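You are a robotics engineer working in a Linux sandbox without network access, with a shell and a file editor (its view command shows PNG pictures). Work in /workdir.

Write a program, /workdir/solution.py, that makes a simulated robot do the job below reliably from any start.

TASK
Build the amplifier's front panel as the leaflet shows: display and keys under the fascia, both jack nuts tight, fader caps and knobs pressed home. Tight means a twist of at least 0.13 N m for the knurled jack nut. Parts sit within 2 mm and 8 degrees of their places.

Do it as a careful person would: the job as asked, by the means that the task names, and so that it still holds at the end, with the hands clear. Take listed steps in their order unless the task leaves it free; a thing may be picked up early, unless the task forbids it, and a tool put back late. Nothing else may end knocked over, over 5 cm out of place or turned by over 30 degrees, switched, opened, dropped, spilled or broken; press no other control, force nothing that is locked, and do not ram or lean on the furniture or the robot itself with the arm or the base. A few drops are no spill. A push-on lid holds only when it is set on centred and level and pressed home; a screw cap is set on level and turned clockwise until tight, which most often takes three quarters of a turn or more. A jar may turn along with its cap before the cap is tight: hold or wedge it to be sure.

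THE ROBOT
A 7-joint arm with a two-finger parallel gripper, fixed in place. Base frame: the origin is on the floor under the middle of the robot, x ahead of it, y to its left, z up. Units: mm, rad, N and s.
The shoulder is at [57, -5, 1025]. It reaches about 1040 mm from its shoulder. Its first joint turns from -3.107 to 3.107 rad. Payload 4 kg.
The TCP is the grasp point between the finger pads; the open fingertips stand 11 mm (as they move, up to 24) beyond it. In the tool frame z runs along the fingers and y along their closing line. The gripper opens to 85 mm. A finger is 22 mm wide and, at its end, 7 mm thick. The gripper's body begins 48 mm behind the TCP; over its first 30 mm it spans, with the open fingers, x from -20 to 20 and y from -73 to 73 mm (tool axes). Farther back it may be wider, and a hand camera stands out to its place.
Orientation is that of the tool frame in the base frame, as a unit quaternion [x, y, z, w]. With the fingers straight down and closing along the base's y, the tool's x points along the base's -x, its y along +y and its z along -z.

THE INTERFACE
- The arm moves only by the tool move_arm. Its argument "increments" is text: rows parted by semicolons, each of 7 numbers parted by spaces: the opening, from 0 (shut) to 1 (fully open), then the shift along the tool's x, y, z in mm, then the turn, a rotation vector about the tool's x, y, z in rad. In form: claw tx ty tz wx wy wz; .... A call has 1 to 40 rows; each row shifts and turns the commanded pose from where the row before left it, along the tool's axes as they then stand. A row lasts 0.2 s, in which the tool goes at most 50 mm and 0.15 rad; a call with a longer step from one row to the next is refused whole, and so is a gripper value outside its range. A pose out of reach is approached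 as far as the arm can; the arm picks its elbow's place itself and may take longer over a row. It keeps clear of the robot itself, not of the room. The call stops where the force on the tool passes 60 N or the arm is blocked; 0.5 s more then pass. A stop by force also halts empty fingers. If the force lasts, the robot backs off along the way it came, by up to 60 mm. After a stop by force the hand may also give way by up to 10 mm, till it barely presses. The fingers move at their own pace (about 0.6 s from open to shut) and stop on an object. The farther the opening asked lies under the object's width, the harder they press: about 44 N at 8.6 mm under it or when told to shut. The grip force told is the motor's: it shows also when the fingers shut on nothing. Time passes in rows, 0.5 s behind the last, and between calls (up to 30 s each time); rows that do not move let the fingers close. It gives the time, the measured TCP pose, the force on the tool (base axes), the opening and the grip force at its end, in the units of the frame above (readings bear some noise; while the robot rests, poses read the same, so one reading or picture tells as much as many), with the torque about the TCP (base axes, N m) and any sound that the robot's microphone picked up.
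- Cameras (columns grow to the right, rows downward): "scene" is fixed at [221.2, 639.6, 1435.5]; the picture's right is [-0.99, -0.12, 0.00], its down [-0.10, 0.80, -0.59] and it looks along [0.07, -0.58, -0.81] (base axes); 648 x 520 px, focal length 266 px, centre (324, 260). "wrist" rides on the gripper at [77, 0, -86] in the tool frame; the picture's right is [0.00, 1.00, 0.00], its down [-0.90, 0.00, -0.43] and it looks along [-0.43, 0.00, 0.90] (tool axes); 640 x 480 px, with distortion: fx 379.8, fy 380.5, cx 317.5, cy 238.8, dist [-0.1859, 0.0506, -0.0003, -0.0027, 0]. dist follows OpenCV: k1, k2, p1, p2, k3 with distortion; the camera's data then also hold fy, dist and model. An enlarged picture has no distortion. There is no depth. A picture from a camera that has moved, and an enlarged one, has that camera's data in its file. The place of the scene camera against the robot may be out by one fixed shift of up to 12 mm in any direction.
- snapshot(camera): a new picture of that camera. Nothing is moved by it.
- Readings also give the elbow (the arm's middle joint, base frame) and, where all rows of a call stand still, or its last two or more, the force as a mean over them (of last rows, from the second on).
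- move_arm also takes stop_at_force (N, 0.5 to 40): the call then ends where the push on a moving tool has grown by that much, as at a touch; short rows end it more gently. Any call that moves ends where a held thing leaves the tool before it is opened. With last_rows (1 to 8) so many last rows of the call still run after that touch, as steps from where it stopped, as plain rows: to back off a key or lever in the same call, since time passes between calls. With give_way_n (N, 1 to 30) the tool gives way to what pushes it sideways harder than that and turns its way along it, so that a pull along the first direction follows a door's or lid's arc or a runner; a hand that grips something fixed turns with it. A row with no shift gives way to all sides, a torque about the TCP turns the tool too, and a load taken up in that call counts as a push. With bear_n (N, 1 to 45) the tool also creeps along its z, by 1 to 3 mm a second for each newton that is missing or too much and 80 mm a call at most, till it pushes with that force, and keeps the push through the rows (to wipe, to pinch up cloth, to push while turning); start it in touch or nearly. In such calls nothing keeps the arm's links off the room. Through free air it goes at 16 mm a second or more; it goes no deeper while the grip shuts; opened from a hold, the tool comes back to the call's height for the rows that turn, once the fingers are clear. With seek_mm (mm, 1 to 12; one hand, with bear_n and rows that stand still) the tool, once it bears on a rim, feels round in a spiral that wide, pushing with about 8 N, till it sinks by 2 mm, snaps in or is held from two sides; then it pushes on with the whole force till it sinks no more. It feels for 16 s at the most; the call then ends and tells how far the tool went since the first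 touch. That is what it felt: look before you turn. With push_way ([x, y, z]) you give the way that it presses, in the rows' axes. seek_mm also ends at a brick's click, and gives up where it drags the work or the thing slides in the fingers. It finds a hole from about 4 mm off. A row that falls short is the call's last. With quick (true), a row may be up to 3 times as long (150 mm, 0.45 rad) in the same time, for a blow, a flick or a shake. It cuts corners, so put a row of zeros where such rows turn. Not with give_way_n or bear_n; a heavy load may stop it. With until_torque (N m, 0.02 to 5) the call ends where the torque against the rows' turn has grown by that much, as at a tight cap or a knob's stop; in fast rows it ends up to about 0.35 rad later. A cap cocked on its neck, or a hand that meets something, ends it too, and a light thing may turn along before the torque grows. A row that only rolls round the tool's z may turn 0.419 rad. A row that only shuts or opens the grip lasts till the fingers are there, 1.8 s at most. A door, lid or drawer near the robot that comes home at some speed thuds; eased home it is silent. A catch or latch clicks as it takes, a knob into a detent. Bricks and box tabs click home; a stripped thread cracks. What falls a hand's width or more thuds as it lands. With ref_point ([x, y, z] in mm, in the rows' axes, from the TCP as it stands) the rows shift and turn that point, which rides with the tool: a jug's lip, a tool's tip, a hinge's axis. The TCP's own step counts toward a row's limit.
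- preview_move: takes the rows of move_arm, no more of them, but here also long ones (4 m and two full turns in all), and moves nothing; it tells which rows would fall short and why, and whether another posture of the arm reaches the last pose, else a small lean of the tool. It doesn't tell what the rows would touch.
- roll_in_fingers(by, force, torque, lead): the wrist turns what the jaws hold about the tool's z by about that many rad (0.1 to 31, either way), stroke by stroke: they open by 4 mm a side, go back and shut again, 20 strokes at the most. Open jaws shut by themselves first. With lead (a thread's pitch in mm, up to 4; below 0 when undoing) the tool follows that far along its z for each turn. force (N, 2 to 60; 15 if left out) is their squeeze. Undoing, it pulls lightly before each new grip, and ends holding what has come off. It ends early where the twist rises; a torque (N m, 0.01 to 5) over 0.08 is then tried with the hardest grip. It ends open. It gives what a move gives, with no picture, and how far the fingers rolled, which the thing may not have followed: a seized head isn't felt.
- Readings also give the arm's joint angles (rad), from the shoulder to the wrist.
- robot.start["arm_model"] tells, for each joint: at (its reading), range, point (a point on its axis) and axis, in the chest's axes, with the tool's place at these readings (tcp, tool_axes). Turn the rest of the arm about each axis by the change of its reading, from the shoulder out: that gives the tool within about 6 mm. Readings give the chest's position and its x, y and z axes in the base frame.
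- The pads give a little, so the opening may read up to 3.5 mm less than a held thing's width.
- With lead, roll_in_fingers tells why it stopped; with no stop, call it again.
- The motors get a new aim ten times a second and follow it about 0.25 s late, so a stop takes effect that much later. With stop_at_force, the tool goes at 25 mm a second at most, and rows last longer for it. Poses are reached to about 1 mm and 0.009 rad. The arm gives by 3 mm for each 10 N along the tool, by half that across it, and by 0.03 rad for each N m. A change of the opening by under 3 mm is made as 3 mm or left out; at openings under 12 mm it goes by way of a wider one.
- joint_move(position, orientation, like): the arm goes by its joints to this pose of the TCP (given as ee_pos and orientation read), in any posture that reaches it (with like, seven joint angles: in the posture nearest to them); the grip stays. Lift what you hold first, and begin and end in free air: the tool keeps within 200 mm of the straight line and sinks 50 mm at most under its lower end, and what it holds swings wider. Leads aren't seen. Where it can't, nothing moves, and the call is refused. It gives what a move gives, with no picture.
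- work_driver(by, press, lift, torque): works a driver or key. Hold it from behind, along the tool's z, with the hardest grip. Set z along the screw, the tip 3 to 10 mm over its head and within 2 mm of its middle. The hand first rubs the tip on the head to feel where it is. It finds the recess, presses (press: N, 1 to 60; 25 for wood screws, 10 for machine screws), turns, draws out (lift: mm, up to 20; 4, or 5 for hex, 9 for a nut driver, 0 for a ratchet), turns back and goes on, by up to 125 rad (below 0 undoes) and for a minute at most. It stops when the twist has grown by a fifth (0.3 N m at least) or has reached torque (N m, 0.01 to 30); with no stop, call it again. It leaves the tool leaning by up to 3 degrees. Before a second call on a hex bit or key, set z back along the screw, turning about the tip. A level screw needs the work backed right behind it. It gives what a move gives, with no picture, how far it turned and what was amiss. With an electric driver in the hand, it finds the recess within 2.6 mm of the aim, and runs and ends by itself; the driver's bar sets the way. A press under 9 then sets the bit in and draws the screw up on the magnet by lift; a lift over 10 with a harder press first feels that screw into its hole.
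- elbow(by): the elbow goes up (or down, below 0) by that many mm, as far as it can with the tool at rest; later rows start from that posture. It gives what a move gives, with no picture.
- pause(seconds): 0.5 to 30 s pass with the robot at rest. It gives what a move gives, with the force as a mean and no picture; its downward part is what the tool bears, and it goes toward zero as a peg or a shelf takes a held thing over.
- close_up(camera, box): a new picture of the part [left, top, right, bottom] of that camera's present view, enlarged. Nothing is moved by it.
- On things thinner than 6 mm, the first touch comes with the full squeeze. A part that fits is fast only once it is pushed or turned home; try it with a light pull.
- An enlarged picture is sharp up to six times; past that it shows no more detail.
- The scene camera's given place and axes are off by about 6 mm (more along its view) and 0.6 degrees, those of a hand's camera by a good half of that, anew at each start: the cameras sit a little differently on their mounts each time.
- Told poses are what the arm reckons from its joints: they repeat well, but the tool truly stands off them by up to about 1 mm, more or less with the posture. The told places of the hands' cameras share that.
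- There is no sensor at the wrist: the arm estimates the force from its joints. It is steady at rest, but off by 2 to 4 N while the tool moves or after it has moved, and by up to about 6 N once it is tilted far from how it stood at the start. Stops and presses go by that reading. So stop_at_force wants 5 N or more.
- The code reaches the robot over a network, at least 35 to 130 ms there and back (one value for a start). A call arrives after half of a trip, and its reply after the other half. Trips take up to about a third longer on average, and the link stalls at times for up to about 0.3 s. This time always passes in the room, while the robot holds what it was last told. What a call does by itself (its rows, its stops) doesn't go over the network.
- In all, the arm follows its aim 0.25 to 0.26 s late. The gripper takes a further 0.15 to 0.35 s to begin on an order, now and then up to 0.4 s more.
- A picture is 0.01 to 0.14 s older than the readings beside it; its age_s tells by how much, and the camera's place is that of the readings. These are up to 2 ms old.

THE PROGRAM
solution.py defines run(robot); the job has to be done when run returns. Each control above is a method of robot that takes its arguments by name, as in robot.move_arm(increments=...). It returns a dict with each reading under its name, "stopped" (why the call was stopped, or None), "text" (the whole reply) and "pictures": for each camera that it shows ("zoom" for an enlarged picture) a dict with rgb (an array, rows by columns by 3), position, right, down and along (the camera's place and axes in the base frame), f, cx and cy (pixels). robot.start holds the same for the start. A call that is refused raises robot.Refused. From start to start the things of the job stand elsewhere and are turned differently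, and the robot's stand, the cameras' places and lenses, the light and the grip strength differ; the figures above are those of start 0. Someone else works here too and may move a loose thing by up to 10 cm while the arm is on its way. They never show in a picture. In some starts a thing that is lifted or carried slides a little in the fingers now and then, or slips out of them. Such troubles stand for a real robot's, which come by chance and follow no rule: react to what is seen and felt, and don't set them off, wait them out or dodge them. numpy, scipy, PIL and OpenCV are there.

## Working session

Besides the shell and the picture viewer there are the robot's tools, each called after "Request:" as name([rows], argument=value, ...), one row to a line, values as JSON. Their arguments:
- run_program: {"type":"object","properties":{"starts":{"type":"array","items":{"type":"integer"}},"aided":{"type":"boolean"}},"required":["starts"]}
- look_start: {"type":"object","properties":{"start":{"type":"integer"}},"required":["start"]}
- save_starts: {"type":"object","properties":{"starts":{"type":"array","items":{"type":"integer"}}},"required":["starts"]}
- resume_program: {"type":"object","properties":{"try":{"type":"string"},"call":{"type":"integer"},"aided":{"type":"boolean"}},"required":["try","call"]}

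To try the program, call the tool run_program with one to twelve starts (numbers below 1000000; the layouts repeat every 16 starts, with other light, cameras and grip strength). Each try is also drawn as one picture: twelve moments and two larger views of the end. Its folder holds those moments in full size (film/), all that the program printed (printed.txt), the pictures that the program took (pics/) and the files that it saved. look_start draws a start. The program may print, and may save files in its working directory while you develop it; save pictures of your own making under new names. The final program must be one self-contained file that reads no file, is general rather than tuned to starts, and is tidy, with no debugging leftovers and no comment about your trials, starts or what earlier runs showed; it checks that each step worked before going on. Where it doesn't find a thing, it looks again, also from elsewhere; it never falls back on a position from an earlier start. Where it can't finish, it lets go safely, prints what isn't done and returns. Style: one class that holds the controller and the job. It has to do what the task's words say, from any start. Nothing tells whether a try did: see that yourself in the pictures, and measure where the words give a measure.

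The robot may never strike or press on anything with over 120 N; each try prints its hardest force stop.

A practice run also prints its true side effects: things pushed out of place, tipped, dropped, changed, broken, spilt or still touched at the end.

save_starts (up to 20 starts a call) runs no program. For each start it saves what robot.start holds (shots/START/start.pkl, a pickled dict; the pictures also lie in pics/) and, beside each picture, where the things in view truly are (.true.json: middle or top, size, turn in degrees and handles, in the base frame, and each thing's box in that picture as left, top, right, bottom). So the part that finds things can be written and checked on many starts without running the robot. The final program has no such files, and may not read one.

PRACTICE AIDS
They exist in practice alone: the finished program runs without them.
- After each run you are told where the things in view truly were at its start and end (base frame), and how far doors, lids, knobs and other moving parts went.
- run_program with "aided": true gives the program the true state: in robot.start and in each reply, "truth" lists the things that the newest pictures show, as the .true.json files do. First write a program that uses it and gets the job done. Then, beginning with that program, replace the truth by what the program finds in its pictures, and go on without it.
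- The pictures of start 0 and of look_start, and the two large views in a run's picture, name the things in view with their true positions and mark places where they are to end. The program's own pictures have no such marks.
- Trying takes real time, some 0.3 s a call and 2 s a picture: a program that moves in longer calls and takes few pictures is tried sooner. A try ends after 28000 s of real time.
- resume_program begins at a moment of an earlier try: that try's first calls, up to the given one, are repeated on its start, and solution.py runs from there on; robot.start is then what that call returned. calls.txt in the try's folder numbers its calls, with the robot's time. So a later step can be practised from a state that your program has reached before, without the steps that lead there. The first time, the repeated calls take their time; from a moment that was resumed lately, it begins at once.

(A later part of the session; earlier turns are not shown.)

```bash
cd /workdir; ls dev runs; wc -l dev/*.py; cat dev/mk.sh; cat dev/p1_geometry.py dev/p2_parts.py
```

```text
dev:
P_board.pkl
P_fascia.pkl
base.py
brief.py
data5.pkl
ds
e1.py
e2.py
e3.py
e4.py
e5.py
fit0.py
g1.py
g2.py
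g3.py
harvest.py
lib.py
mk.sh
mkstate.py
mont.py
old_p3.txt
p1_geometry.py
p2_parts.py
p3_vision.py
p3b_find.py
p3c_room.py
p4_arm.py
p5_job.py
parts0.pkl
parts5.pkl
recal.py
res.py
show.py
state.txt
sv
t1.py
t10.py
t11.py
t12.py
t13.py
t14.py
t15.py
t16.py
t17.py
t2.py
t3.py
t4.py
t5.py
t6.py
t7.py
t8.py
t9.py
vis0.py
x1.py
x2.py
x3.py
x4.py
x5.py
xa.py
xd.py
xh.py
xr.py

runs:
002_start1
003_start5
004_start5
005_start5
006_start5
007_start0
007_start5
008_start9
009_start16
009_start17
009_start18
009_start19
009_start20
009_start21
009_start22
009_start23
010_start21
011_start21
012_start21
013_start21
014_start20
014_start21
014_start25
015_start25
016_start16
016_start20
016_start25
017_start16
017_start25
017_start28
018_start25
    70 dev/base.py
    17 dev/brief.py
    18 dev/e1.py
    21 dev/e2.py
    48 dev/e3.py
    20 dev/e4.py
    28 dev/e5.py
    66 dev/fit0.py
    20 dev/g1.py
    33 dev/g2.py
    23 dev/g3.py
     6 dev/harvest.py
    77 dev/lib.py
     6 dev/mkstate.py
     8 dev/mont.py
   175 dev/p1_geometry.py
   104 dev/p2_parts.py
   256 dev/p3_vision.py
   247 dev/p3b_find.py
    81 dev/p3c_room.py
   210 dev/p4_arm.py
   529 dev/p5_job.py
    11 dev/recal.py
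     5 dev/res.py
    14 dev/show.py
     8 dev/t1.py
    15 dev/t10.py
    15 dev/t11.py
    12 dev/t12.py
    23 dev/t13.py
    13 dev/t14.py
    33 dev/t15.py
    14 dev/t16.py
     7 dev/t17.py
     6 dev/t2.py
     8 dev/t3.py
     9 dev/t4.py
    23 dev/t5.py
    19 dev/t6.py
    11 dev/t7.py
    32 dev/t8.py
    15 dev/t9.py
    30 dev/vis0.py
    17 dev/x1.py
    40 dev/x2.py
    86 dev/x3.py
    20 dev/x4.py
    71 dev/x5.py
     2 dev/xa.py
     2 dev/xd.py
    50 dev/xh.py
    20 dev/xr.py
  2694 total
cd /workdir; cat dev/p[0-9]*_*.py dev/xh.py dev/$1.py > solution.py; python -c "import ast;ast.parse(open('solution.py').read())"
"""Assemble the amplifier's front panel as its leaflet shows.

The hand camera does the measuring: edge models of the parts are fitted to its
pictures. The "panel frame" lies under the middle of the control board, on the
blue job board, with x to the right of the lettering and y to its top.
Lengths are in mm; poses are 4 x 4 matrices.
"""
import functools
import itertools
import math
from types import SimpleNamespace as Record

import cv2
import numpy as np
from scipy.optimize import least_squares
from scipy.spatial.transform import Rotation

PI = math.pi
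UP = np.array([0.0, 0.0, 1.0])


# ---------------------------------------------------------------- rigid motions

def rigid(axes=np.eye(3), origin=(0, 0, 0)):
    pose = np.eye(4)
    pose[:3, :3], pose[:3, 3] = axes, origin
    return pose


def shift(x=0.0, y=0.0, z=0.0):
    return rigid(origin=(x, y, z))


def turn(x=0.0, y=0.0, z=0.0):
    return rigid(cv2.Rodrigues(np.array([x, y, z], float))[0])


def inverse(pose):
    return rigid(pose[:3, :3].T, -pose[:3, :3].T @ pose[:3, 3])


def carry(pose, points):
    return np.asarray(points, float) @ pose[:3, :3].T + pose[:3, 3]


def motion(six):
    return shift(*six[:3]) @ turn(*six[3:])


def six_of(pose):
    return np.r_[pose[:3, 3], Rotation.from_matrix(pose[:3, :3]).as_rotvec()]


def heading(pose):
    return math.atan2(pose[1, 0], pose[0, 0])


def lean(pose):
    return math.acos(np.clip(pose[2, 2], -1, 1))


def wrap(angle, period=2 * PI):
    return (angle + period / 2) % period - period / 2


def unit(vectors):
    return vectors / (np.linalg.norm(vectors, axis=-1, keepdims=True) + 1e-9)


# ---------------------------------------------------------------- edge models
# A shape holds edge samples and convex hulls. An edge sample is a row of: point,
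# tangent, the normals of its two faces, whether it shows only as a silhouette,
# whether it is brighter outside (1), inside (-1) or either (0), and its radius.

def oblong(x, y, length, width):
    return np.array([[-1, -1], [1, -1], [1, 1], [-1, 1]]) * [length / 2, width / 2] + [x, y]


def disc(x, y, diameter, sides=None):
    sides = sides or (12 if diameter < 12 else 32)
    angle = np.arange(sides) * 2 * PI / sides
    return np.c_[np.cos(angle), np.sin(angle)] * diameter / 2 / math.cos(PI / sides) + [x, y]


def samples(start, end, face_a, face_b, pitch, smooth=0, sign=0, radius=0.0):
    count = max(1, round(np.linalg.norm(end - start) / pitch))
    share = (np.arange(count) + 0.7) / (count + 0.4)
    rest = np.r_[unit(end - start), face_a, face_b, smooth, sign, radius]
    return np.c_[start + share[:, None] * (end - start), np.tile(rest, (count, 1))]


def mark(outline, z, sign, pitch=3.0, facing=UP):
    """A line on a level face: a hole's rim or the border of a print."""
    corners = np.c_[outline, np.full(len(outline), z)]
    edges = [samples(a, b, facing, facing, pitch, sign=sign)
             for a, b in zip(corners, np.roll(corners, -1, 0))]
    return Record(edges=np.vstack(edges), hulls=[], corners=[])


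def prism(outline, foot, top, pitch=3.0, show="all", sign=0, radius=0.0):
    """An upright convex body; show is "all" its edges, its "outline", its "top" rim or "none"."""
    low = np.c_[outline, np.full(len(outline), foot)]
    high = low + (top - foot) * UP
    sides = unit(np.cross(np.roll(low, -1, 0) - low, UP))
    hull = np.vstack([np.c_[sides, (sides * low).sum(1)], [0, 0, 1, top], [0, 0, -1, -foot]])
    edges = [np.zeros((0, 15))]
    smooth = show == "outline"
    for i in range(len(outline) if show != "none" else 0):
        edges.append(samples(high[i - 1], high[i], UP, sides[i - 1], pitch, smooth, sign, radius))
        if show != "top":
            edges.append(samples(low[i - 1], low[i], -UP, sides[i - 1], pitch, smooth, 0, radius))
            edges.append(samples(low[i], high[i], sides[i - 1], sides[i], pitch, smooth or len(outline) > 4,
                                 0, radius * (len(outline) == 4)))
    return Record(edges=np.vstack(edges), hulls=[hull], corners=[np.vstack([low, high])])


def joined(*shapes):
    return Record(edges=np.vstack([s.edges for s in shapes]), hulls=[h for s in shapes for h in s.hulls],
                  corners=[c for s in shapes for c in s.corners])


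def moved(hulls, pose):
    normals = [h[:, :3] @ pose[:3, :3].T for h in hulls]
    return [np.c_[n, h[:, 3] + n @ pose[:3, 3]] for n, h in zip(normals, hulls)]


def placed(shape, pose):
    """The shape, moved to a pose."""
    edges = shape.edges.copy()
    edges[:, :12] = (edges[:, :12].reshape(-1, 3) @ pose[:3, :3].T).reshape(-1, 12)
    edges[:, :3] += pose[:3, 3]
    return Record(edges=edges, hulls=moved(shape.hulls, pose), corners=[carry(pose, c) for c in shape.corners])


def hidden(points, eye, hulls):
    """Which points have one of the hulls between them and the eye."""
    result = np.zeros(len(points), bool)
    for hull in hulls:
        depth = hull[:, 3] - 0.15 - points @ hull[:, :3].T
        rate = (eye - points) @ hull[:, :3].T
        share = depth / np.where(np.abs(rate) < 1e-9, 1e-9, rate)
        enter = np.where(rate < -1e-9, share, 0).max(1).clip(0)
        leave = np.where(rate > -1e-9, share, 1).min(1).clip(None, 1)
        result |= enter < leave
    return result


def seen_from(eye, edges, hulls):
    """The edge samples that show from the eye, each moved to where its rounded edge appears."""
    sight, face_a, face_b = unit(eye - edges[:, :3]), edges[:, 6:9], edges[:, 9:12]
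    a, b = (sight * face_a).sum(1) > 0.1, (sight * face_b).sum(1) > 0.1
    shown = np.where(edges[:, 12] > 0, a ^ b, a | b)
    shown[shown] = ~hidden(edges[shown, :3], eye, hulls)
    edges, outward = edges[shown], (face_a + face_b)[shown]
    grazing = np.cross(edges[:, 3:6], sight[shown])
    bulge = unit(np.where((a ^ b)[shown, None], grazing * (grazing * outward).sum(1, keepdims=True), outward))
    edges[:, :3] += edges[:, 14:] * (bulge - outward)
    return edges


def tip_reach(opening):
    """How far the fingertips stand beyond the TCP at an opening."""
    return math.sqrt(57.5 ** 2 - (opening / 2 - 5.5) ** 2) - 33.3


def finger_hulls(opening, margin):
    """Bounds of the pads, the fingers behind them, their links and the palm, in the tool frame."""
    tip, half = tip_reach(opening), opening / 2
    blocks = [(38, -55, 55, -90, -56)]
    for side in (-1, 1):
        blocks += [(11.5, side * (half + 0.3), side * (half + 7), tip - 38, tip),
                   (8.5, side * (half + 6), side * (half + 14), tip - 38, tip - 5),
                   (20, side * (half + 2), side * (half + 39), -60, tip - 36)]
    return [prism(oblong(0, (a + b) / 2, 2 * (x + margin), abs(b - a) + 2 * margin), foot - margin, top + margin,
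                  show="none").hulls[0] for x, a, b, foot, top in blocks]
# ---------------------------------------------------------------- the product

FRONT_ROW, BACK_ROW, FADER_ROW = -22.0, 22.0, 20.0
KEY_PLACES = {"blue": (-82, FRONT_ROW), "green": (-56, FRONT_ROW), "yellow": (-30, FRONT_ROW),
              "white": (-4, FRONT_ROW), "red": (-124, BACK_ROW)}
TONE_PLACES = {"blue": (26, FRONT_ROW), "green": (56, FRONT_ROW), "red": (86, FRONT_ROW)}
VOLUME_PLACE = (112, 19)
JACK_PLACES = ((-116, FRONT_ROW), (116, FRONT_ROW))
FADER_PLACES = ((-25, 26), (-1, 18), (23, 13), (47, 20), (71, 28))
DISPLAY_PLACE = (-74, BACK_ROW)
RAIL_TOP, STEM_TOP, SOCKET_TOP, JACK_TOP, LEVER_TOP, SHAFT_TOP = 35.8, 35.9, 33.6, 47.2, 49.9, 55.0
PLATE, HANDLE_X, HANDLE_Y, HANDLE_TOP = 3.0, 150.0, 32.0, 35.0


def board_shape():
    bodies = [prism(oblong(0, 0, 336, 104), 0, 8, 16, "top"),
              prism(oblong(0, 0, 300, 84), 8, 21, show="none"),
              prism(oblong(*DISPLAY_PLACE, 60, 12), 21, SOCKET_TOP, show="none")]
    for side in (-1, 1):
        bodies.append(prism(oblong(side * 150.5, 0, 9, 84), 8, RAIL_TOP, 8, "top"))
    for x, y in FADER_PLACES:
        bodies += [prism(oblong(x, FADER_ROW, 8.7, 39.8), 21, 31.8, 5, "top", -1),
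                   prism(oblong(x, y, 1.8, 4.8), 31.8, LEVER_TOP, show="none")]
    for place in KEY_PLACES.values():
        bodies += [prism(oblong(*place, 13, 13), 21, 26.3, 5, "top"),
                   prism(oblong(*place, 3.9, 3.9), 26.3, STEM_TOP, 2, "top", -1)]
    for place in (*TONE_PLACES.values(), VOLUME_PLACE):
        bodies += [prism(disc(*place, 15.2, 16), 21, 35.6, show="top", sign=-1),
                   prism(disc(*place, 6), 35.6, SHAFT_TOP - 1, show="none"),
                   mark(disc(*place, 4.15, 8), SHAFT_TOP, -1)]
    for place in JACK_PLACES:
        bodies += [prism(oblong(*place, 15.9, 15.9), 21, RAIL_TOP, 5, "top"),
                   prism(disc(*place, 9.4), RAIL_TOP, JACK_TOP - 0.5, show="none"),
                   mark(disc(*place, 5.8), JACK_TOP, 1)]
    return joined(*bodies)


def fascia_shape():
    holes = [oblong(*place, 15.6, 15.6) for place in KEY_PLACES.values()]
    holes += [oblong(x, FADER_ROW, 4.05, 33.8) for x, _ in FADER_PLACES]
    holes += [disc(*place, 7.4) for place in (*TONE_PLACES.values(), VOLUME_PLACE)]
    holes += [disc(*place, 10.8) for place in JACK_PLACES] + [oblong(*DISPLAY_PLACE, 68.1, 24.6)]
    bodies = [prism(oblong(0, 0, 320, 88), 0, PLATE, 5, "top")] + [mark(h, PLATE, 0, 4) for h in holes]
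    for side in (-1, 1):
        x = side * HANDLE_X
        bodies += [prism(oblong(x, 0, 9, 73), HANDLE_TOP - 9, HANDLE_TOP, show="none")]
        bodies += [prism(disc(x, y, 9), PLATE, HANDLE_TOP, show="none") for y in (-HANDLE_Y, HANDLE_Y)]
    return joined(*bodies)


BOARD, FASCIA = board_shape(), fascia_shape()
FASCIA_SEAT = shift(z=RAIL_TOP)
COVERED_BOARD = joined(BOARD, placed(FASCIA, FASCIA_SEAT), prism(oblong(0, 0, 320, 88), 8, RAIL_TOP + PLATE, show="none"))
JOB_BOARD = prism(oblong(0, -95, 716, 336), -9, 0, show="none")
FOAM = prism(oblong(-243, -218, 90, 36), 0, 10, show="none")
BENCH_TOP, BENCH_EDGE = -9.0, -302.0
BENCH_HEIGHT = 750.0

# Log ratios to the job board's blue: red over green, blue over green, and brightness.
COLOURS = {"red": (1.0, -0.18, -0.35), "green": (-0.4, -0.55, -0.4), "blue": (-0.15, 0.33, -0.25),
           "yellow": (0.35, -0.95, 0.05), "brass": (0.3, -0.6, -0.15), "white": (0.2, -0.2, 0.35),
           "silver": (0.2, -0.22, 0.2), "black": (0.12, -0.14, -0.5)}


def underside(outline):
    return mark(outline[::-1], 0, -1, 1.5, -UP)


# Each kind of loose part stands on z = 0 of its own frame. It is held between its middle and pinch;
# symmetry is the turn about z that leaves it the same (0: any); rests are the turns that lay it on
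# its other faces. In the panel frame, it meets what takes it at the height peg and is home at seat.
UPRIGHT, ON_SIDE, ON_END, ON_HEAD = (0, 0, 0), (PI / 2, 0, 0), (0, PI / 2, 0), (PI, 0, 0)
KEY = Record(
    name="key cap", size=(14, 14, 18), middle=9, pinch=12.5, symmetry=PI / 2, rests=[(1.66, 0, 0), ON_HEAD],
    peg=STEM_TOP, seat=28.8, colours=list(KEY_PLACES),
    shape=joined(prism(oblong(0, 0, 17.2, 17.2), 0, 1.3, 2, "outline"),
                 prism(oblong(0, 0, 13.9, 13.9), 1.3, 6.9, 2, "top"),
                 prism(oblong(0, 0, 13, 13), 6.9, 18, 2), underside(oblong(0, 0, 5, 5))))
NUT = Record(
    name="jack nut", size=(18, 18, 9), middle=4.5, pinch=4.5, symmetry=0, rests=[ON_SIDE],
    peg=JACK_TOP, seat=RAIL_TOP + PLATE, colours=["brass"],
    shape=joined(prism(disc(0, 0, 17.4), 0, 9.2), mark(disc(0, 0, 10.65, 24), 9.2, 1),
                 underside(disc(0, 0, 10.65, 24))))
FADER = Record(
    name="fader cap", size=(12, 16, 14), middle=7, pinch=8.5, symmetry=PI, rests=[ON_SIDE, ON_END, ON_HEAD],
    peg=LEVER_TOP, seat=39.9, colours=["black"],
    shape=joined(prism(oblong(0, 0, 11.9, 16), 0, 9.55, 2), prism(oblong(0, 0, 11.1, 15.25), 9.55, 14.1, 2, "outline"),
                 mark(oblong(0, 0, 11, 1.5), 14.29, -1, 1.5)))
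TONE = Record(
    name="tone knob", size=(18, 18, 19), middle=9.5, pinch=10.5, symmetry=0, rests=[ON_SIDE, ON_HEAD],
    peg=SHAFT_TOP, seat=40.0, colours=list(TONE_PLACES),
    shape=joined(prism(disc(0, 0, 18.2), 0, 16.2), prism(disc(0, 0, 15), 16.2, 19, show="top"),
                 underside(disc(0, 0, 7))))
VOLUME = Record(
    name="volume knob", size=(32, 32, 20), middle=10, pinch=11, symmetry=0, rests=[ON_SIDE, ON_HEAD],
    peg=SHAFT_TOP, seat=40.0, colours=["silver"],
    shape=joined(prism(disc(0, 0, 31.6), 0, 20), underside(disc(0, 0, 7))))
DISPLAY_BODY = prism(oblong(0, 0, 66, 22), 9, 17, radius=1.0)
DISPLAY = Record(
    name="display", size=(66, 22, 17), middle=12.85, pinch=11, symmetry=2 * PI, rests=[(1.7, 0, 0), (-1.7, 0, 0)],
    peg=SOCKET_TOP, seat=24.9, colours=["black"],
    shape=joined(DISPLAY_BODY, mark(oblong(0, 0, 60, 18), 17.3, 1),
                 *[prism(disc(x, 0, 2), 0, 9, show="outline") for x in (-25, 25)]))
SMALL_KINDS = (KEY, NUT, FADER, TONE, VOLUME)
```

```bash
cd /workdir; cat dev/p3_vision.py
```

```text
# ---------------------------------------------------------------- pictures

def view_of(picture):
    """A picture with its lens and the pose of its camera, as the robot tells it."""
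    axes = np.array([picture["right"], picture["down"], picture["along"]], float).T
    told = rigid(Rotation.from_matrix(axes).as_matrix(), picture["position"])
    return Record(rgb=np.asarray(picture["rgb"], np.float32), told=told, camera=told, hand=[],
                  focal=np.array([picture["f"], picture.get("fy") or picture["f"]], float),
                  centre=np.array([picture["cx"], picture["cy"]], float),
                  dist=picture.get("dist"), cache={})


def pixels(view, seen):
    """Where points, given in the camera's frame, fall in the picture."""
    depth = np.maximum(seen[..., 2], 1.0)
    x, y = np.clip(seen[..., 0] / depth, -2, 2), np.clip(seen[..., 1] / depth, -2, 2)
    if view.dist is not None:
        k1, k2, p1, p2, k3 = (float(k) for k in view.dist)
        r2 = x * x + y * y
        gain = 1 + r2 * (k1 + r2 * (k2 + r2 * k3))
        x, y = (x * gain + 2 * p1 * x * y + p2 * (r2 + 2 * x * x),
                y * gain + 2 * p2 * x * y + p1 * (r2 + 2 * y * y))
    return np.stack([x * view.focal[0] + view.centre[0], y * view.focal[1] + view.centre[1]], -1)


def project(view, points):
    return pixels(view, carry(inverse(view.camera), points))


def inside(view, spots, margin=0.0):
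    height, width = view.rgb.shape[:2]
    x, y = spots[..., 0], spots[..., 1]
    return (x >= margin) & (x <= width - 1 - margin) & (y >= margin) & (y <= height - 1 - margin)


def blurred(view, sigma):
    """The picture, smoothed, with more contrast in its dark parts."""
    sigma = round(max(sigma, 0.7) * 4) / 4
    if sigma not in view.cache:
        view.cache[sigma] = cv2.GaussianBlur(22 * np.sqrt(view.rgb + 8), (0, 0), sigma)
    return view.cache[sigma]


def sample(image, spots):
    spots = spots.astype(np.float32)
    return cv2.remap(image, spots[..., 0], spots[..., 1], cv2.INTER_LINEAR, None, cv2.BORDER_REPLICATE)


def colours_at(view, points):
    """The colours at an array (rows by columns) of points, and where the view holds them."""
    spots = project(view, points)
    clear = inside(view, spots, 1)
    if view.hand:
        clear[clear] = ~hidden(points[clear], view.camera[:3, 3], view.hand)
    return sample(view.rgb, spots), clear


def plan_grid(frame, xs, ys, z):
    x, y = np.meshgrid(xs, ys)
    return carry(frame, np.stack([x, y, np.full(x.shape, z)], -1))


# ---------------------------------------------------------------- fitting edge models

def visible_edges(shape, pose, view, blockers=()):
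    hulls = shape.hulls + moved(view.hand + list(blockers), inverse(pose))
    edges = seen_from(carry(inverse(pose), view.camera[:3, 3]), shape.edges, hulls)
    return edges[inside(view, project(view, carry(pose, edges[:, :3])), 4)]


def match_edges(edges, pose, view, reach):
    """Search across each edge, by reach mm either way, for the picture's own edge."""
    if not len(edges):
        return None
    seen = inverse(view.camera) @ pose
    points = carry(seen, edges[:, :3])
    spots = pixels(view, points)
    along = unit(pixels(view, carry(seen, edges[:, :3] + 0.3 * edges[:, 3:6])) - spots)
    across = np.c_[-along[:, 1], along[:, 0]]
    scale = view.focal[0] / points[:, 2]
    span = np.maximum(reach * scale, 1.6)
    image = blurred(view, np.median(span) / 5)
    steps = np.linspace(-1.25, 1.25, 21)
    line = spots[:, None] + (span[:, None] * steps)[..., None] * across[:, None]
    sideways = (along * np.maximum(0.8 * scale, 1)[:, None])[:, None]
    profile = sum(sample(image, line + k * sideways) for k in (-1, -0.5, 0, 0.5, 1)) / 5
    slope = profile[:, 2:] - profile[:, :-2]
    slope -= np.median(slope, 1, keepdims=True) * (span > 3)[:, None, None]
    sign = edges[:, 13:14]
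    strength = np.where(sign == 0, np.linalg.norm(slope, axis=2), slope.sum(2) * sign / 1.7)
    left, middle, right = strength[:, :-2], strength[:, 1:-1], strength[:, 2:]
    merit = middle * ((middle >= left) & (middle >= right)) * np.exp(-0.6 * steps[2:-2] ** 2)
    best = (np.arange(len(edges)), merit.argmax(1))
    bend = np.minimum(left[best] - 2 * middle[best] + right[best], -1e-6)
    offset = (steps[2:-2][best[1]] + 0.0625 * (left[best] - right[best]) / bend) * span
    contrast = np.maximum(merit[best], 0) * 10 * math.hypot(max(np.median(span) / 5, 0.7), 1) / span
    weight = contrast / (contrast + 30)
    return Record(points=edges[:, :3], target=spots + offset[:, None] * across, across=across,
                  scale=scale, weight=weight)


def fit(shape, pose, views, slack, reaches, blockers=(), frame=None):
    """Refine a pose so that the shape's edges lie on those in the views.

    slack is the expected error of the pose along and about the axes of the frame (its own, if none);
    of several cameras, each may stand a little off too. Gives the pose and the share of the shape's
    edges that the views bear out.
    """
    frame = pose if frame is None else frame
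    wobble = 0.4 * (len(views) > 1)

    def poses_of(x):
        body = frame @ motion(x[:6] * slack) @ inverse(frame) @ pose
        return [shift(*view.camera[:3, :2] @ off * wobble) @ body for view, off in zip(views, x[6:].reshape(-1, 2))] + [body]

    def misses(x):
        return np.concatenate([((project(view, carry(body, m.points)) - m.target) * m.across).sum(1) / m.scale
                               for view, body, m in zip(views, poses_of(x), matches) if m])

    x = np.zeros(6 + 2 * len(views))
    for reach in reaches:
        matches = [match_edges(visible_edges(shape, body, view, blockers), body, view, reach)
                   for view, body in zip(views, poses_of(x))]
        trust = np.concatenate([m.weight if m else [] for m in matches])
        if len(trust) < 12:
            return Record(pose=pose, support=0.0, count=0)
        miss = misses(x)
        slopes = np.stack([(misses(x + 1e-3 * e) - miss) / 1e-3 for e in np.eye(len(x))], 1)
        step = np.zeros(len(x))
        for spread in (0.8, 0.5, 0.35, 0.25, 0.25):
            weight = trust / (1 + ((miss + slopes @ step) / (spread * reach)) ** 2) ** 2 / (0.3 + 0.4 * reach) ** 2
            normal = slopes.T @ (slopes * weight[:, None]) + np.eye(len(x))
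            step = -np.linalg.solve(normal, slopes.T @ (weight * miss) + x)
        x = x + step
    agree = (trust > 0.22) & (np.abs(misses(x)) < 0.5 * reaches[-1])
    return Record(pose=poses_of(x)[-1], support=float(agree.mean()), count=int(agree.sum()))


def edge_maps(view, radius):
    """For each of 12 directions, how sharp an edge of that direction lies within radius pixels."""
    key = ("edges", round(radius))
    if "edges" not in view.cache:
        gx, gy = [cv2.Sobel(blurred(view, 1.0), cv2.CV_32F, *order) / 8 for order in ((1, 0), (0, 1))]
        cosine, sine = (gx * gx - gy * gy).sum(2), 2 * (gx * gy).sum(2)
        power = np.hypot(cosine, sine) + 1e-3
        view.cache["edges"] = [np.maximum(cosine * math.cos(angle) + sine * math.sin(angle), 0) ** 2
                               / (power * (power + 30)) for angle in np.arange(12) * PI / 6]
    if key not in view.cache:
        size = (2 * (key[1] // 2) + 1,) * 2
        reach = np.ones((2 * key[1] + 1,) * 2, np.uint8)
        view.cache[key] = np.array([np.pad(cv2.blur(cv2.dilate(m, reach), size), 1) for m in view.cache["edges"]])
    return view.cache[key]


def edge_scores(shape, pose, shifts, view, play, most):
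    """How well the shape's edges lie on edges of the view, for each small shift of a pose."""
    seen = inverse(view.camera) @ pose
    edges = visible_edges(shape, pose, view)
    edges = edges[::1 + len(edges) // most]
    points = carry(seen, edges[:, :3])
    probes = [np.zeros(3), *view.camera[:3, :3], edges[:, 3:6] @ seen[:3, :3].T]
    spots, *others = pixels(view, np.array([points + probe for probe in probes]))
    slopes = np.array(others) - spots
    column, row = [np.clip(spots[:, k] + 1.5 + shifts @ slopes[:3, :, k], 0, limit + 1).astype(np.int32)
                   for k, limit in enumerate(view.rgb.shape[1::-1])]
    direction = np.rint(np.arctan2(slopes[3, :, 0], -slopes[3, :, 1]) * 12 / PI).astype(int) % 12
    maps = edge_maps(view, max(1.0, play * view.focal[0] / max(seen[2, 3], 60)))
    return maps[direction, row, column].sum(1) / (len(edges) + 4)


def search(shape, poses, shifts, views, play, most=160):
    """The best of the poses, each tried with all the shifts; edges may miss by play mm."""
    scores = np.array([np.mean([edge_scores(shape, pose, shifts, view, play, most) for view in views], 0)
                       for pose in poses])
    best, offset = np.unravel_index(scores.argmax(), scores.shape)
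    return Record(pose=shift(*shifts[offset]) @ poses[best], score=float(scores.max()))


def grid(limit, step, heights=(0,)):
    """Shifts in a level square, at some heights."""
    return np.array(list(itertools.product(span(limit, step), span(limit, step), heights)), float)


def spun(pose, turns, centre=(0, 0, 0)):
    """The pose turned by each of the angles about an upright line through a point of its own."""
    pivot = shift(*carry(pose, centre))
    return [pivot @ turn(z=angle) @ inverse(pivot) @ pose for angle in turns]


def span(limit, step):
    return np.arange(-round(limit / step), round(limit / step) + 1) * step


# ---------------------------------------------------------------- finding things

def best_match(evidence, xs, ys, pattern, limit, angles):
    """The level pose at which pattern(x, y), which ends within limit, best fits a map of evidence."""
    cell = xs[1] - xs[0]
    x, y = np.meshgrid(span(limit, cell), span(limit, cell))
    best = Record(score=-np.inf)
    for angle in angles:
        weights = pattern(x * math.cos(angle) + y * math.sin(angle), y * math.cos(angle) - x * math.sin(angle))
        scores = cv2.filter2D(evidence.astype(np.float32), -1, weights / np.abs(weights).sum(),
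                              borderType=cv2.BORDER_CONSTANT)
        _, top, _, (column, row) = cv2.minMaxLoc(scores)
        if top > best.score:
            best = Record(score=top, pose=shift(xs[column], ys[row]) @ turn(z=angle))
    return best


def blueness(rgb):
    return np.clip((rgb[..., 2] - rgb[..., 0]) / (rgb.sum(-1) + 40) / 0.12 + 0.3, -1, 1)


def rough_panel(views):
    """The rough panel frame: a brown circuit board on a big blue board, on wood."""
    def pattern(x, y):
        weights = np.where((abs(x) < 385) & (abs(y + 95) < 215), -2.0, 0.0)
        weights[(abs(x) < 360) & (abs(y + 95) < 170)] = 1
        weights[(abs(x) < 170) & (y > -175) & (y < 55)] = 0
        weights[(abs(x) < 150) & (abs(y) < 42)] = -4
        return weights

    xs = span(1020, 6.0)
    points = plan_grid(np.eye(4), xs, xs, BENCH_HEIGHT + 8)
    evidence = 0
    for view in views:
        rgb, clear = colours_at(view, points)
        evidence = evidence + blueness(rgb) * clear * (carry(inverse(view.camera), points)[..., 2] > 100)
    return shift(z=BENCH_HEIGHT) @ best_match(evidence, xs, xs, pattern, 490, np.radians(range(0, 360, 2))).pose


def board_in(view, guess, limit):
    """The control board in one view, within limit of a guess."""
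    wide = limit > 20
    step = 3 if wide else 1.5
    rough = search(BOARD, spun(guess, span(0.06, 0.015) if wide else [0]),
                   grid(limit, step, span(20, 10) if wide else [0]), [view], 0.6 * step, 300)
    return fit(BOARD, rough.pose, [view], (5, 5, 8, 0.008, 0.008, 0.02), (4, 3, 2, 1.5, 1))


def hand_eye(views, boards, panel):
    """The level panel frame and the error of the camera's mount that best explain the boards seen."""
    corners = np.array(list(itertools.product((-120, 120), (-40, 40), (20, 55))), float)
    slack = np.array([3, 3, 3, 0.008, 0.008, 0.008])

    def unpack(x):
        return shift(*panel[:3, 3] + x[:3]) @ turn(z=heading(panel) + x[3] / 200), motion(x[4:] * slack)

    def misses(x):
        frame, error = unpack(x)
        return np.concatenate([x[4:]] + [
            (pixels(view, carry(inverse(view.told @ error) @ frame, corners))
             - project(view, carry(board.pose, corners))).ravel() for view, board in zip(views, boards)])

    return unpack(least_squares(misses, np.zeros(10), loss="soft_l1").x)
```

```bash
cd /workdir; cat dev/p3b_find.py dev/p3c_room.py
```

```text
def ground_at(x, y):
    """The height of what lies under a place of the panel frame."""
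    for body in (FOAM, JOB_BOARD):
        low, high = body.corners[0].min(0), body.corners[0].max(0)
        if low[0] < x < high[0] and low[1] < y < high[1]:
            return high[2]
    return BENCH_TOP


def resting(kind, rest):
    """The part's pose when it is turned by rest and lies centred on the plane z = 0."""
    corners = carry(turn(*rest), np.vstack(kind.shape.corners))
    x, y, _ = (corners.min(0) + corners.max(0)) / 2
    return shift(-x, -y, -corners[:, 2].min()) @ turn(*rest)


def middle_of(thing):
    return carry(thing.pose, thing.kind.middle * UP)


def board_blue(view, panel):
    """The job board's colour in a view."""
    rgb, clear = colours_at(view, plan_grid(panel, span(340, 5), span(150, 5) - 95, 0))
    blue = rgb[clear & (rgb[..., 2] > 1.05 * rgb[..., 0]) & (rgb[..., 2] > rgb[..., 1])]
    return np.median(blue, 0) if len(blue) > 50 else np.array([115, 138, 160], np.float32)


def plan_of(view, panel, covers):
    """The bench from above, and how much each place differs from its surroundings.

    covers are the hulls of the big things whose places are known.
    """
    plan = Record(cell=2.0, z=6.0, eye=carry(inverse(panel), view.camera[:3, 3]), panel=panel, blue=board_blue(view, panel))
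    plan.xs, plan.ys = span(460, plan.cell), span(240, plan.cell) - 100
    points = plan_grid(panel, plan.xs, plan.ys, plan.z)
    plan.rgb, plan.clear = colours_at(view, points)
    bare = plan.clear.copy()
    bare[bare] = ~hidden(points[bare], view.camera[:3, 3], covers)
    rgb = np.log(np.where(bare[..., None], plan.rgb, plan.blue) + 20)
    gaps = []
    for axis in (0, 1):
        padded = np.pad(np.moveaxis(rgb, axis, 0), ((40, 40), (0, 0), (0, 0)), "reflect")
        usual = np.sort([padded[k:k + rgb.shape[axis]] for k in range(0, 81, 8)], 0)[5]
        gaps.append(np.abs(rgb - np.moveaxis(usual, 0, axis)).max(2))
    plan.oddness = np.minimum(np.minimum(*gaps) / 0.35, 1) * bare
    return plan


def odd_spots(plan):
    """The places on the bench where a loose part may lie."""
    on_bench = (np.abs(plan.ys + 98) < 200)[:, None] & (np.abs(plan.xs) < 410)
    oddness = cv2.GaussianBlur(plan.oddness * on_bench, (0, 0), 2.5)
    spots = []
    while oddness.max() > 0.42 and len(spots) < 50:
        row, column = np.unravel_index(oddness.argmax(), oddness.shape)
        spots.append((plan.xs[column], plan.ys[row]))
        cv2.circle(oddness, (int(column), int(row)), 7, 0, -1)
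    return spots


def appearance(kind, pose, plan):
    """The likeliest colour of a part at this pose, and how well the plan bears out such a part."""
    corners = np.vstack(kind.shape.corners)
    rays = carry(inverse(plan.panel) @ pose, corners) - plan.eye
    cells = ((plan.eye + rays * (plan.z - plan.eye[2]) / rays[:, 2:])[:, :2] - [plan.xs[0], plan.ys[0]]) / plan.cell
    whole, core = [cv2.fillConvexPoly(np.zeros(plan.clear.shape, np.uint8), cv2.convexHull(
        np.rint(share * cells + (1 - share) * cells.mean(0)).astype(np.int32)), 1) for share in (1.05, 0.75)]
    red, green, blue = np.log((np.array(cv2.mean(plan.rgb, core)[:3]) + 10) / (plan.blue + 10))
    seen = np.array([red - green, blue - green, (red + green + blue) / 3])
    gaps = {name: np.linalg.norm((seen - COLOURS[name]) * [1, 1, 0.6]) for name in kind.colours}
    colour = min(gaps, key=gaps.get)
    return Record(colour=colour, match=math.exp(-(gaps[colour] / 0.45) ** 4), fill=cv2.mean(plan.oddness, core)[0],
                  whole=plan.clear[whole > 0].all())


def best_lying(kind, rest, spot, view, panel):
    """The best match, near a spot, of a part that lies in one of its ways."""
    limit, step = 14 if kind is VOLUME else 10, 2
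    period = 2 * PI if rest[0] % PI or rest[1] else kind.symmetry
    centre = kind.middle * UP
    pose = panel @ shift(*spot, ground_at(*spot)) @ resting(kind, rest)
    turns = np.arange(0, period or 0.1, PI / 10)
    pose = search(kind.shape, spun(pose, turns, centre), grid(limit, step), [view], 0.6 * step, 60).pose
    turns = span(0.16, 0.053) if period else [0]
    return search(kind.shape, spun(pose, turns, centre), grid(step, step / 3), [view], 0.6)


def things_in(view, plan, thorough):
    """The loose parts that a wide view shows whole; if thorough, also those that have toppled."""
    spots = odd_spots(plan)
    guesses, things = [], []
    for toppled in (False, True)[:1 + thorough]:
        for spot in spots:
            upright = plan.panel @ shift(*spot, ground_at(*spot))
            if any(thing.merit > 0.6 and within(thing, carry(upright, 6 * UP), 10) for thing in things):
                continue
            for kind in SMALL_KINDS:
                if appearance(kind, upright, plan).match < 0.02:
                    continue
                for rest in kind.rests if toppled else [UPRIGHT]:
                    found = best_lying(kind, rest, spot, view, plan.panel)
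                    looks = appearance(kind, found.pose, plan)
                    merit = found.score * looks.match * min(1.0, looks.fill / 0.7)
                    guesses.append(Record(kind=kind, colour=looks.colour, pose=found.pose, whole=looks.whole,
                                          merit=merit * (0.8 if toppled else 1)))
            things = []
            for guess in sorted(guesses, key=lambda g: -g.merit):
                if guess.merit > 0.25 and not any(overlap(guess, thing) for thing in things):
                    things.append(guess)
    return [thing for thing in things if thing.whole]


def refit(thing, view, slack=2.0):
    """The part's pose on the bench, measured again in a close view."""
    return fit(thing.kind.shape, thing.pose, [view], (slack, slack, 0.2, 0.01, 0.01, 0.05 * slack), (2, 1.5, 1, 0.7),
               frame=shift(*middle_of(thing)))


def identify(guess, view, plan):
    """The part that a close view shows where a guess lies, if any."""
    spot = carry(inverse(plan.panel), middle_of(guess))[:2]
    best = Record(merit=0.0)
    for toppled in (False, True):
        for kind in SMALL_KINDS:
            if appearance(kind, plan.panel @ shift(*spot, ground_at(*spot)), plan).match < 0.02:
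                continue
            for rest in kind.rests if toppled else [UPRIGHT]:
                found = refit(Record(kind=kind, pose=best_lying(kind, rest, spot, view, plan.panel).pose), view)
                looks = appearance(kind, found.pose, plan)
                merit = found.support * min(1.0, looks.match / 0.6) * (0.92 if toppled else 1)
                note("    id", kind.name, looks.colour, rest, "%.2f %.2f" % (found.support, looks.match))  #D
                if merit > best.merit:
                    best = Record(kind=kind, colour=looks.colour, pose=found.pose, merit=merit)
        if best.merit > 0.7:
            break
    return best if best.merit > 0.5 else None


def held_in(view, kind, held):
    """A part's pose in the hand: where it was taken, or where it has slid to between the pads."""
    pose = view.tool @ held
    pinch = rigid(view.tool[:3, :3], carry(pose, kind.pinch * UP))
    swings = [pinch @ turn(y=angle) @ inverse(pinch) @ pose for angle in span(0.4, 0.05)]
    slides = np.array(list(itertools.product(span(7, 0.7), [0], span(7, 0.7) + 3))) @ pinch[:3, :3].T
    slid = search(kind.shape, swings, slides, [view], 0.5).pose
    still = fit(kind.shape, pose, [view], (1, 0.7, 0.7, 0.02, 0.02, 0.02), (2, 1.5, 1, 0.7, 0.5), frame=pinch)
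    slid = fit(kind.shape, slid, [view], (2, 0.7, 2, 0.02, 0.1, 0.02), (1.5, 1, 1, 0.7, 0.5), frame=pinch)
    note("  held", "%.2f" % still.support, six_of(inverse(pinch) @ still.pose @ inverse(pose) @ pinch) * S, "slid %.2f" % slid.support, six_of(inverse(pinch) @ slid.pose @ inverse(pose) @ pinch) * S)  #D
    found = slid if slid.support > still.support + 0.1 else still
    note("  SLID") if found is slid else None  #D
    keep("held", view, kind=kind.name, pose=found.pose, prior=pose)  #D
    return inverse(view.tool) @ found.pose if found.support > 0.35 else None


def within(thing, point, margin):
    half = np.array(thing.kind.size) / 2
    return np.all(np.abs(carry(inverse(thing.pose), point) - half[2] * UP) < half + margin)


def overlap(a, b):
    return within(a, middle_of(b), 5) or within(b, middle_of(a), 5)


def mosaic(views, panel, xs, ys, z):
    """The bench from above, each place from the nearest view, scaled to the board's blue in it."""
    points = plan_grid(panel, xs, ys, z)
    colours, nearest = np.zeros(points.shape), np.full(points.shape[:2], np.inf)
    for view in views:
        rgb, clear = colours_at(view, points)
        distance = np.linalg.norm(points - view.camera[:3, 3], axis=2)
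        clear &= distance < nearest
        colours[clear], nearest[clear] = (rgb[clear] + 10) / (board_blue(view, panel) + 10), distance[clear]
    x, y = np.meshgrid(xs, ys)
    return colours, np.isfinite(nearest) & (y > BENCH_EDGE) & ((abs(x) > 172) | (abs(y) > 56))


def slab(length, width, rim):
    def pattern(x, y):
        outside = np.maximum(abs(x) - length / 2, abs(y) - width / 2)
        return np.where(outside < 0, 1.0, np.where(outside < rim, -0.5, 0.0))
    return pattern


def rough_display(views, panel):
    """Where a dark grey slab lies."""
    xs, ys = span(420, 2.0), span(220, 2.0) - 110
    colours, known = mosaic(views, panel, xs, ys, 4)
    red, green, blue = np.moveaxis(np.log(colours + 1e-3), -1, 0)
    tint = np.hypot(red - green - 0.12, blue - green + 0.14)
    grey = np.clip(np.minimum((0.15 - green) / 0.15, (0.11 - tint - 0.1 * green) / 0.04), -1, 1)
    grey = cv2.morphologyEx(np.where(known, grey, -1), cv2.MORPH_CLOSE, np.ones((5, 5))) * known
    found = best_match(grey * (abs(xs) < 386), xs, ys, slab(66, 24, 8), 46, np.radians(range(0, 180, 5)))
    x, y = found.pose[:2, 3]
    return panel @ found.pose @ shift(z=ground_at(x, y) - 4)


def rough_fascia(views, panel):
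    """Where a big pale plate lies; which way round is left open."""
    xs, ys = span(420, 3.0), span(220, 3.0) - 110
    colours, known = mosaic(views, panel, xs, ys, PLATE)
    red, green, blue = np.moveaxis(np.log(colours + 1e-3), -1, 0)
    pale = np.clip(np.minimum((red - blue - 0.17) / 0.1, (green + 0.25) / 0.15), -1, 1)
    return panel @ best_match(pale * known, xs, ys, slab(320, 88, 14), 186, np.radians(range(0, 180, 2))).pose


def fascia_in(views, guess):
    """The fascia near a guess, the right way round."""
    fits = []
    for pose in spun(guess, (0, PI)):
        rough = search(FASCIA, spun(pose, span(0.04, 0.01)), grid(12, 1.5), views, 1.5, 300)
        fits.append(fit(FASCIA, rough.pose, views, (3, 3, 2, 0.01, 0.01, 0.02), (3, 2, 1.5, 1)))
    return max(fits, key=lambda found: found.support)


def lettering(pose, views):
    """How much more green print shows on the display's left (its digits) and on its right (its unit)."""
    xs = span(27, 0.5)
    points = plan_grid(pose, xs, span(7, 0.5), 17.3)
    shares = []
    for view in views:
        if unit(view.camera[:3, 3] - points[0, 0]) @ pose[:3, 2] > 0.35:
            rgb, clear = colours_at(view, points)
            greenness = np.log((rgb[..., 1] + 10) / (rgb[..., 0] + 10))
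            printed = (greenness > np.percentile(greenness, 30) + 0.15) * clear
            shares.append((printed[:, xs < -8].mean(), printed[:, xs > 8].mean()))
    return np.mean(shares, 0) if shares else None


def display_in(views, guess):
    """The display near a guess, however it lies."""
    centre = shift(z=DISPLAY.middle)
    tries = []
    for roll, pitch in itertools.product(np.arange(0, PI, PI / 10), span(0.4, 0.2)):
        poses = [guess @ centre @ turn(z=yaw) @ turn(y=pitch) @ turn(x=roll) @ inverse(centre) for yaw in span(0.3, 0.1)]
        tries.append(search(DISPLAY_BODY, poses, grid(15, 3, span(9, 3)), views, 2.0, 50))
    fits = [fit(DISPLAY_BODY, rough.pose, views, (4, 4, 4, 0.2, 0.15, 0.1), (4, 3, 2, 1.5, 1))
            for rough in sorted(tries, key=lambda rough: -rough.score)[:8]]
    body = max(fits, key=lambda found: found.support).pose
    ways = [body @ centre @ turn(*flip) @ inverse(centre) for flip in ((0, 0, 0), (0, 0, PI), (PI, 0, 0), (0, PI, 0))]
    prints = [lettering(pose, views) for pose in ways]
    merits = [0.04 if shares is None else 2 * shares[0] - shares[1] for shares in prints]
    body = ways[int(np.argmax(merits))]
    fits = [fit(DISPLAY.shape, body @ centre @ turn(x=roll) @ inverse(centre), views, (1, 1, 1, 0.1, 0.03, 0.03),
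                (1.5, 1, 0.8, 0.7), frame=body @ centre) for roll in span(0.18, 0.06)]
    return max(fits, key=lambda found: found.support)


# ---------------------------------------------------------------- room for the hand

@functools.lru_cache(None)
def hand_points(opening):
    """Points on the outside of the fingers, the gripper, its camera and the wrist, in the tool frame."""
    def block(xs, ys, zs, pitch):
        axes = [np.linspace(low, high, 1 + math.ceil(abs(high - low) / pitch)) for low, high in (xs, ys, zs)]
        return np.array(list(itertools.product(*axes)))

    tip, half = tip_reach(opening), opening / 2
    blocks = [block((-40, 40), (-48, 48), (-300, -70), 40), block((40, 102), (-48, 48), (-125, -68), 16)]
    for side in (-1, 1):
        blocks += [block((-8, 8), (side * half, side * (half + 6.5)), (tip, tip), 2.5),
                   block((-11, 11), (side * half, side * (half + 6.5)), (tip - 2.5, tip - 2.5), 2.5),
                   block((-8, 8), (side * (half + 7), side * (half + 11)), (tip - 6, tip - 6), 2.5),
                   block((-8, 8), (side * (half + 13), side * (half + 13)), (tip - 30, tip - 10), 3),
                   block((-15, 15), (side * (half + 5), side * (half + 19)), (tip - 33, tip - 33), 4),
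                   block((-20, 20), (side * half, side * (half + 33)), (-70, tip - 43), 8)]
    return np.vstack(blocks)


def height_map(panel, bodies):
    """The heights over the panel frame, on a 1 mm grid, of the bench and of (shape, pose) bodies on it."""
    room = Record(origin=np.array([-620, -520]), frame=inverse(panel))
    x, y = np.meshgrid(np.arange(1240) + room.origin[0], np.arange(840) + room.origin[1])
    heights = np.where(y < BENCH_EDGE - 10, -200, np.where(abs(x) > 420, 40, BENCH_TOP))
    heights = np.where(y > 95, 3 * (y - 90), heights).astype(np.float32)
    bodies = [(JOB_BOARD, panel), (FOAM, panel), (BOARD, panel), *bodies]
    blocks = [carry(room.frame @ pose, corners) for shape, pose in bodies for corners in shape.corners]
    for corners in sorted(blocks, key=lambda corners: corners[:, 2].max()):
        outline = cv2.convexHull(np.rint(corners[:, :2] - room.origin).astype(np.int32))
        cv2.fillConvexPoly(heights, outline, float(corners[:, 2].max()))
    room.grown = {margin: cv2.dilate(heights, cv2.getStructuringElement(cv2.MORPH_ELLIPSE, (2 * margin + 1,) * 2))
                  for margin in (1, 3, 6)}
    return room


def crowding(room, pose, openings):
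    """How close the hand comes to things at a pose; infinite if it would touch."""
    points = carry(room.frame @ pose, np.vstack([hand_points(opening) for opening in openings]))
    column, row = np.rint(points[:, :2] - room.origin).astype(int).clip(0, (1239, 839)).T
    gaps = [(points[:, 2] - heights[row, column]).min() for heights in room.grown.values()]
    return np.inf if gaps[0] < 1.0 else 0.5 * (gaps[1] < 1.0) + 0.1 * (gaps[2] < 1.0) + 0.2 * max(0.0, 2.5 - gaps[0])


def alike(kind, pose):
    """All the poses in which the part looks the same."""
    return [pose @ turn(z=angle) for angle in np.arange(0, 2 * PI - 0.01, kind.symmetry or PI / 12)]


def grasps_of(kind):
    """The ways to take a part: poses of the tool in the part's frame."""
    for yaw in np.arange(0, (kind.symmetry or 0.1) - 0.01, PI / 2):
        width = kind.size[0] if round(yaw / (PI / 2)) % 2 else kind.size[1]
        for pitch in np.radians(np.arange(-180, 180, 5)):
            pinch = shift(z=kind.middle + (kind.pinch - kind.middle) * math.cos(pitch)) @ pointing_down(yaw, pitch)
            for aside, depth in itertools.product(span(9, 3), (4, 2, 0)):
                yield Record(tool=pinch @ shift(aside, 0, depth - tip_reach(width)), width=width,
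                             cost=0.02 * (4 - depth) ** 2 + 0.1 * abs(aside) + 0.005 * width)


def fascia_grasps():
    """The ways to take the fascia: by a post and the bar of a handle."""
    for x, y, yaw, pitch in itertools.product((-HANDLE_X, HANDLE_X), (-26, 26), (-PI / 2, PI / 2), span(0.3, 0.05)):
        tool = shift(x, y, 9) @ pointing_down(yaw, pitch) @ shift(z=-tip_reach(8))
        yield Record(tool=tool, width=8, cost=0.2 * (y * yaw < 0))


def free_spots(room, count):
    """The places on the job board that lie farthest from everything else."""
    bare = (np.abs(room.grown[1]) < 0.5).astype(np.uint8)
    bare[-room.origin[1] - 70:] = 0
    clearance = cv2.distanceTransform(bare, cv2.DIST_L2, 5)
    spots = []
    while len(spots) < count and clearance.max() > 22:
        row, column = np.unravel_index(clearance.argmax(), clearance.shape)
        spots.append(room.origin + (column, row))
        cv2.circle(clearance, (int(column), int(row)), 60, 0, -1)
    return spots
```

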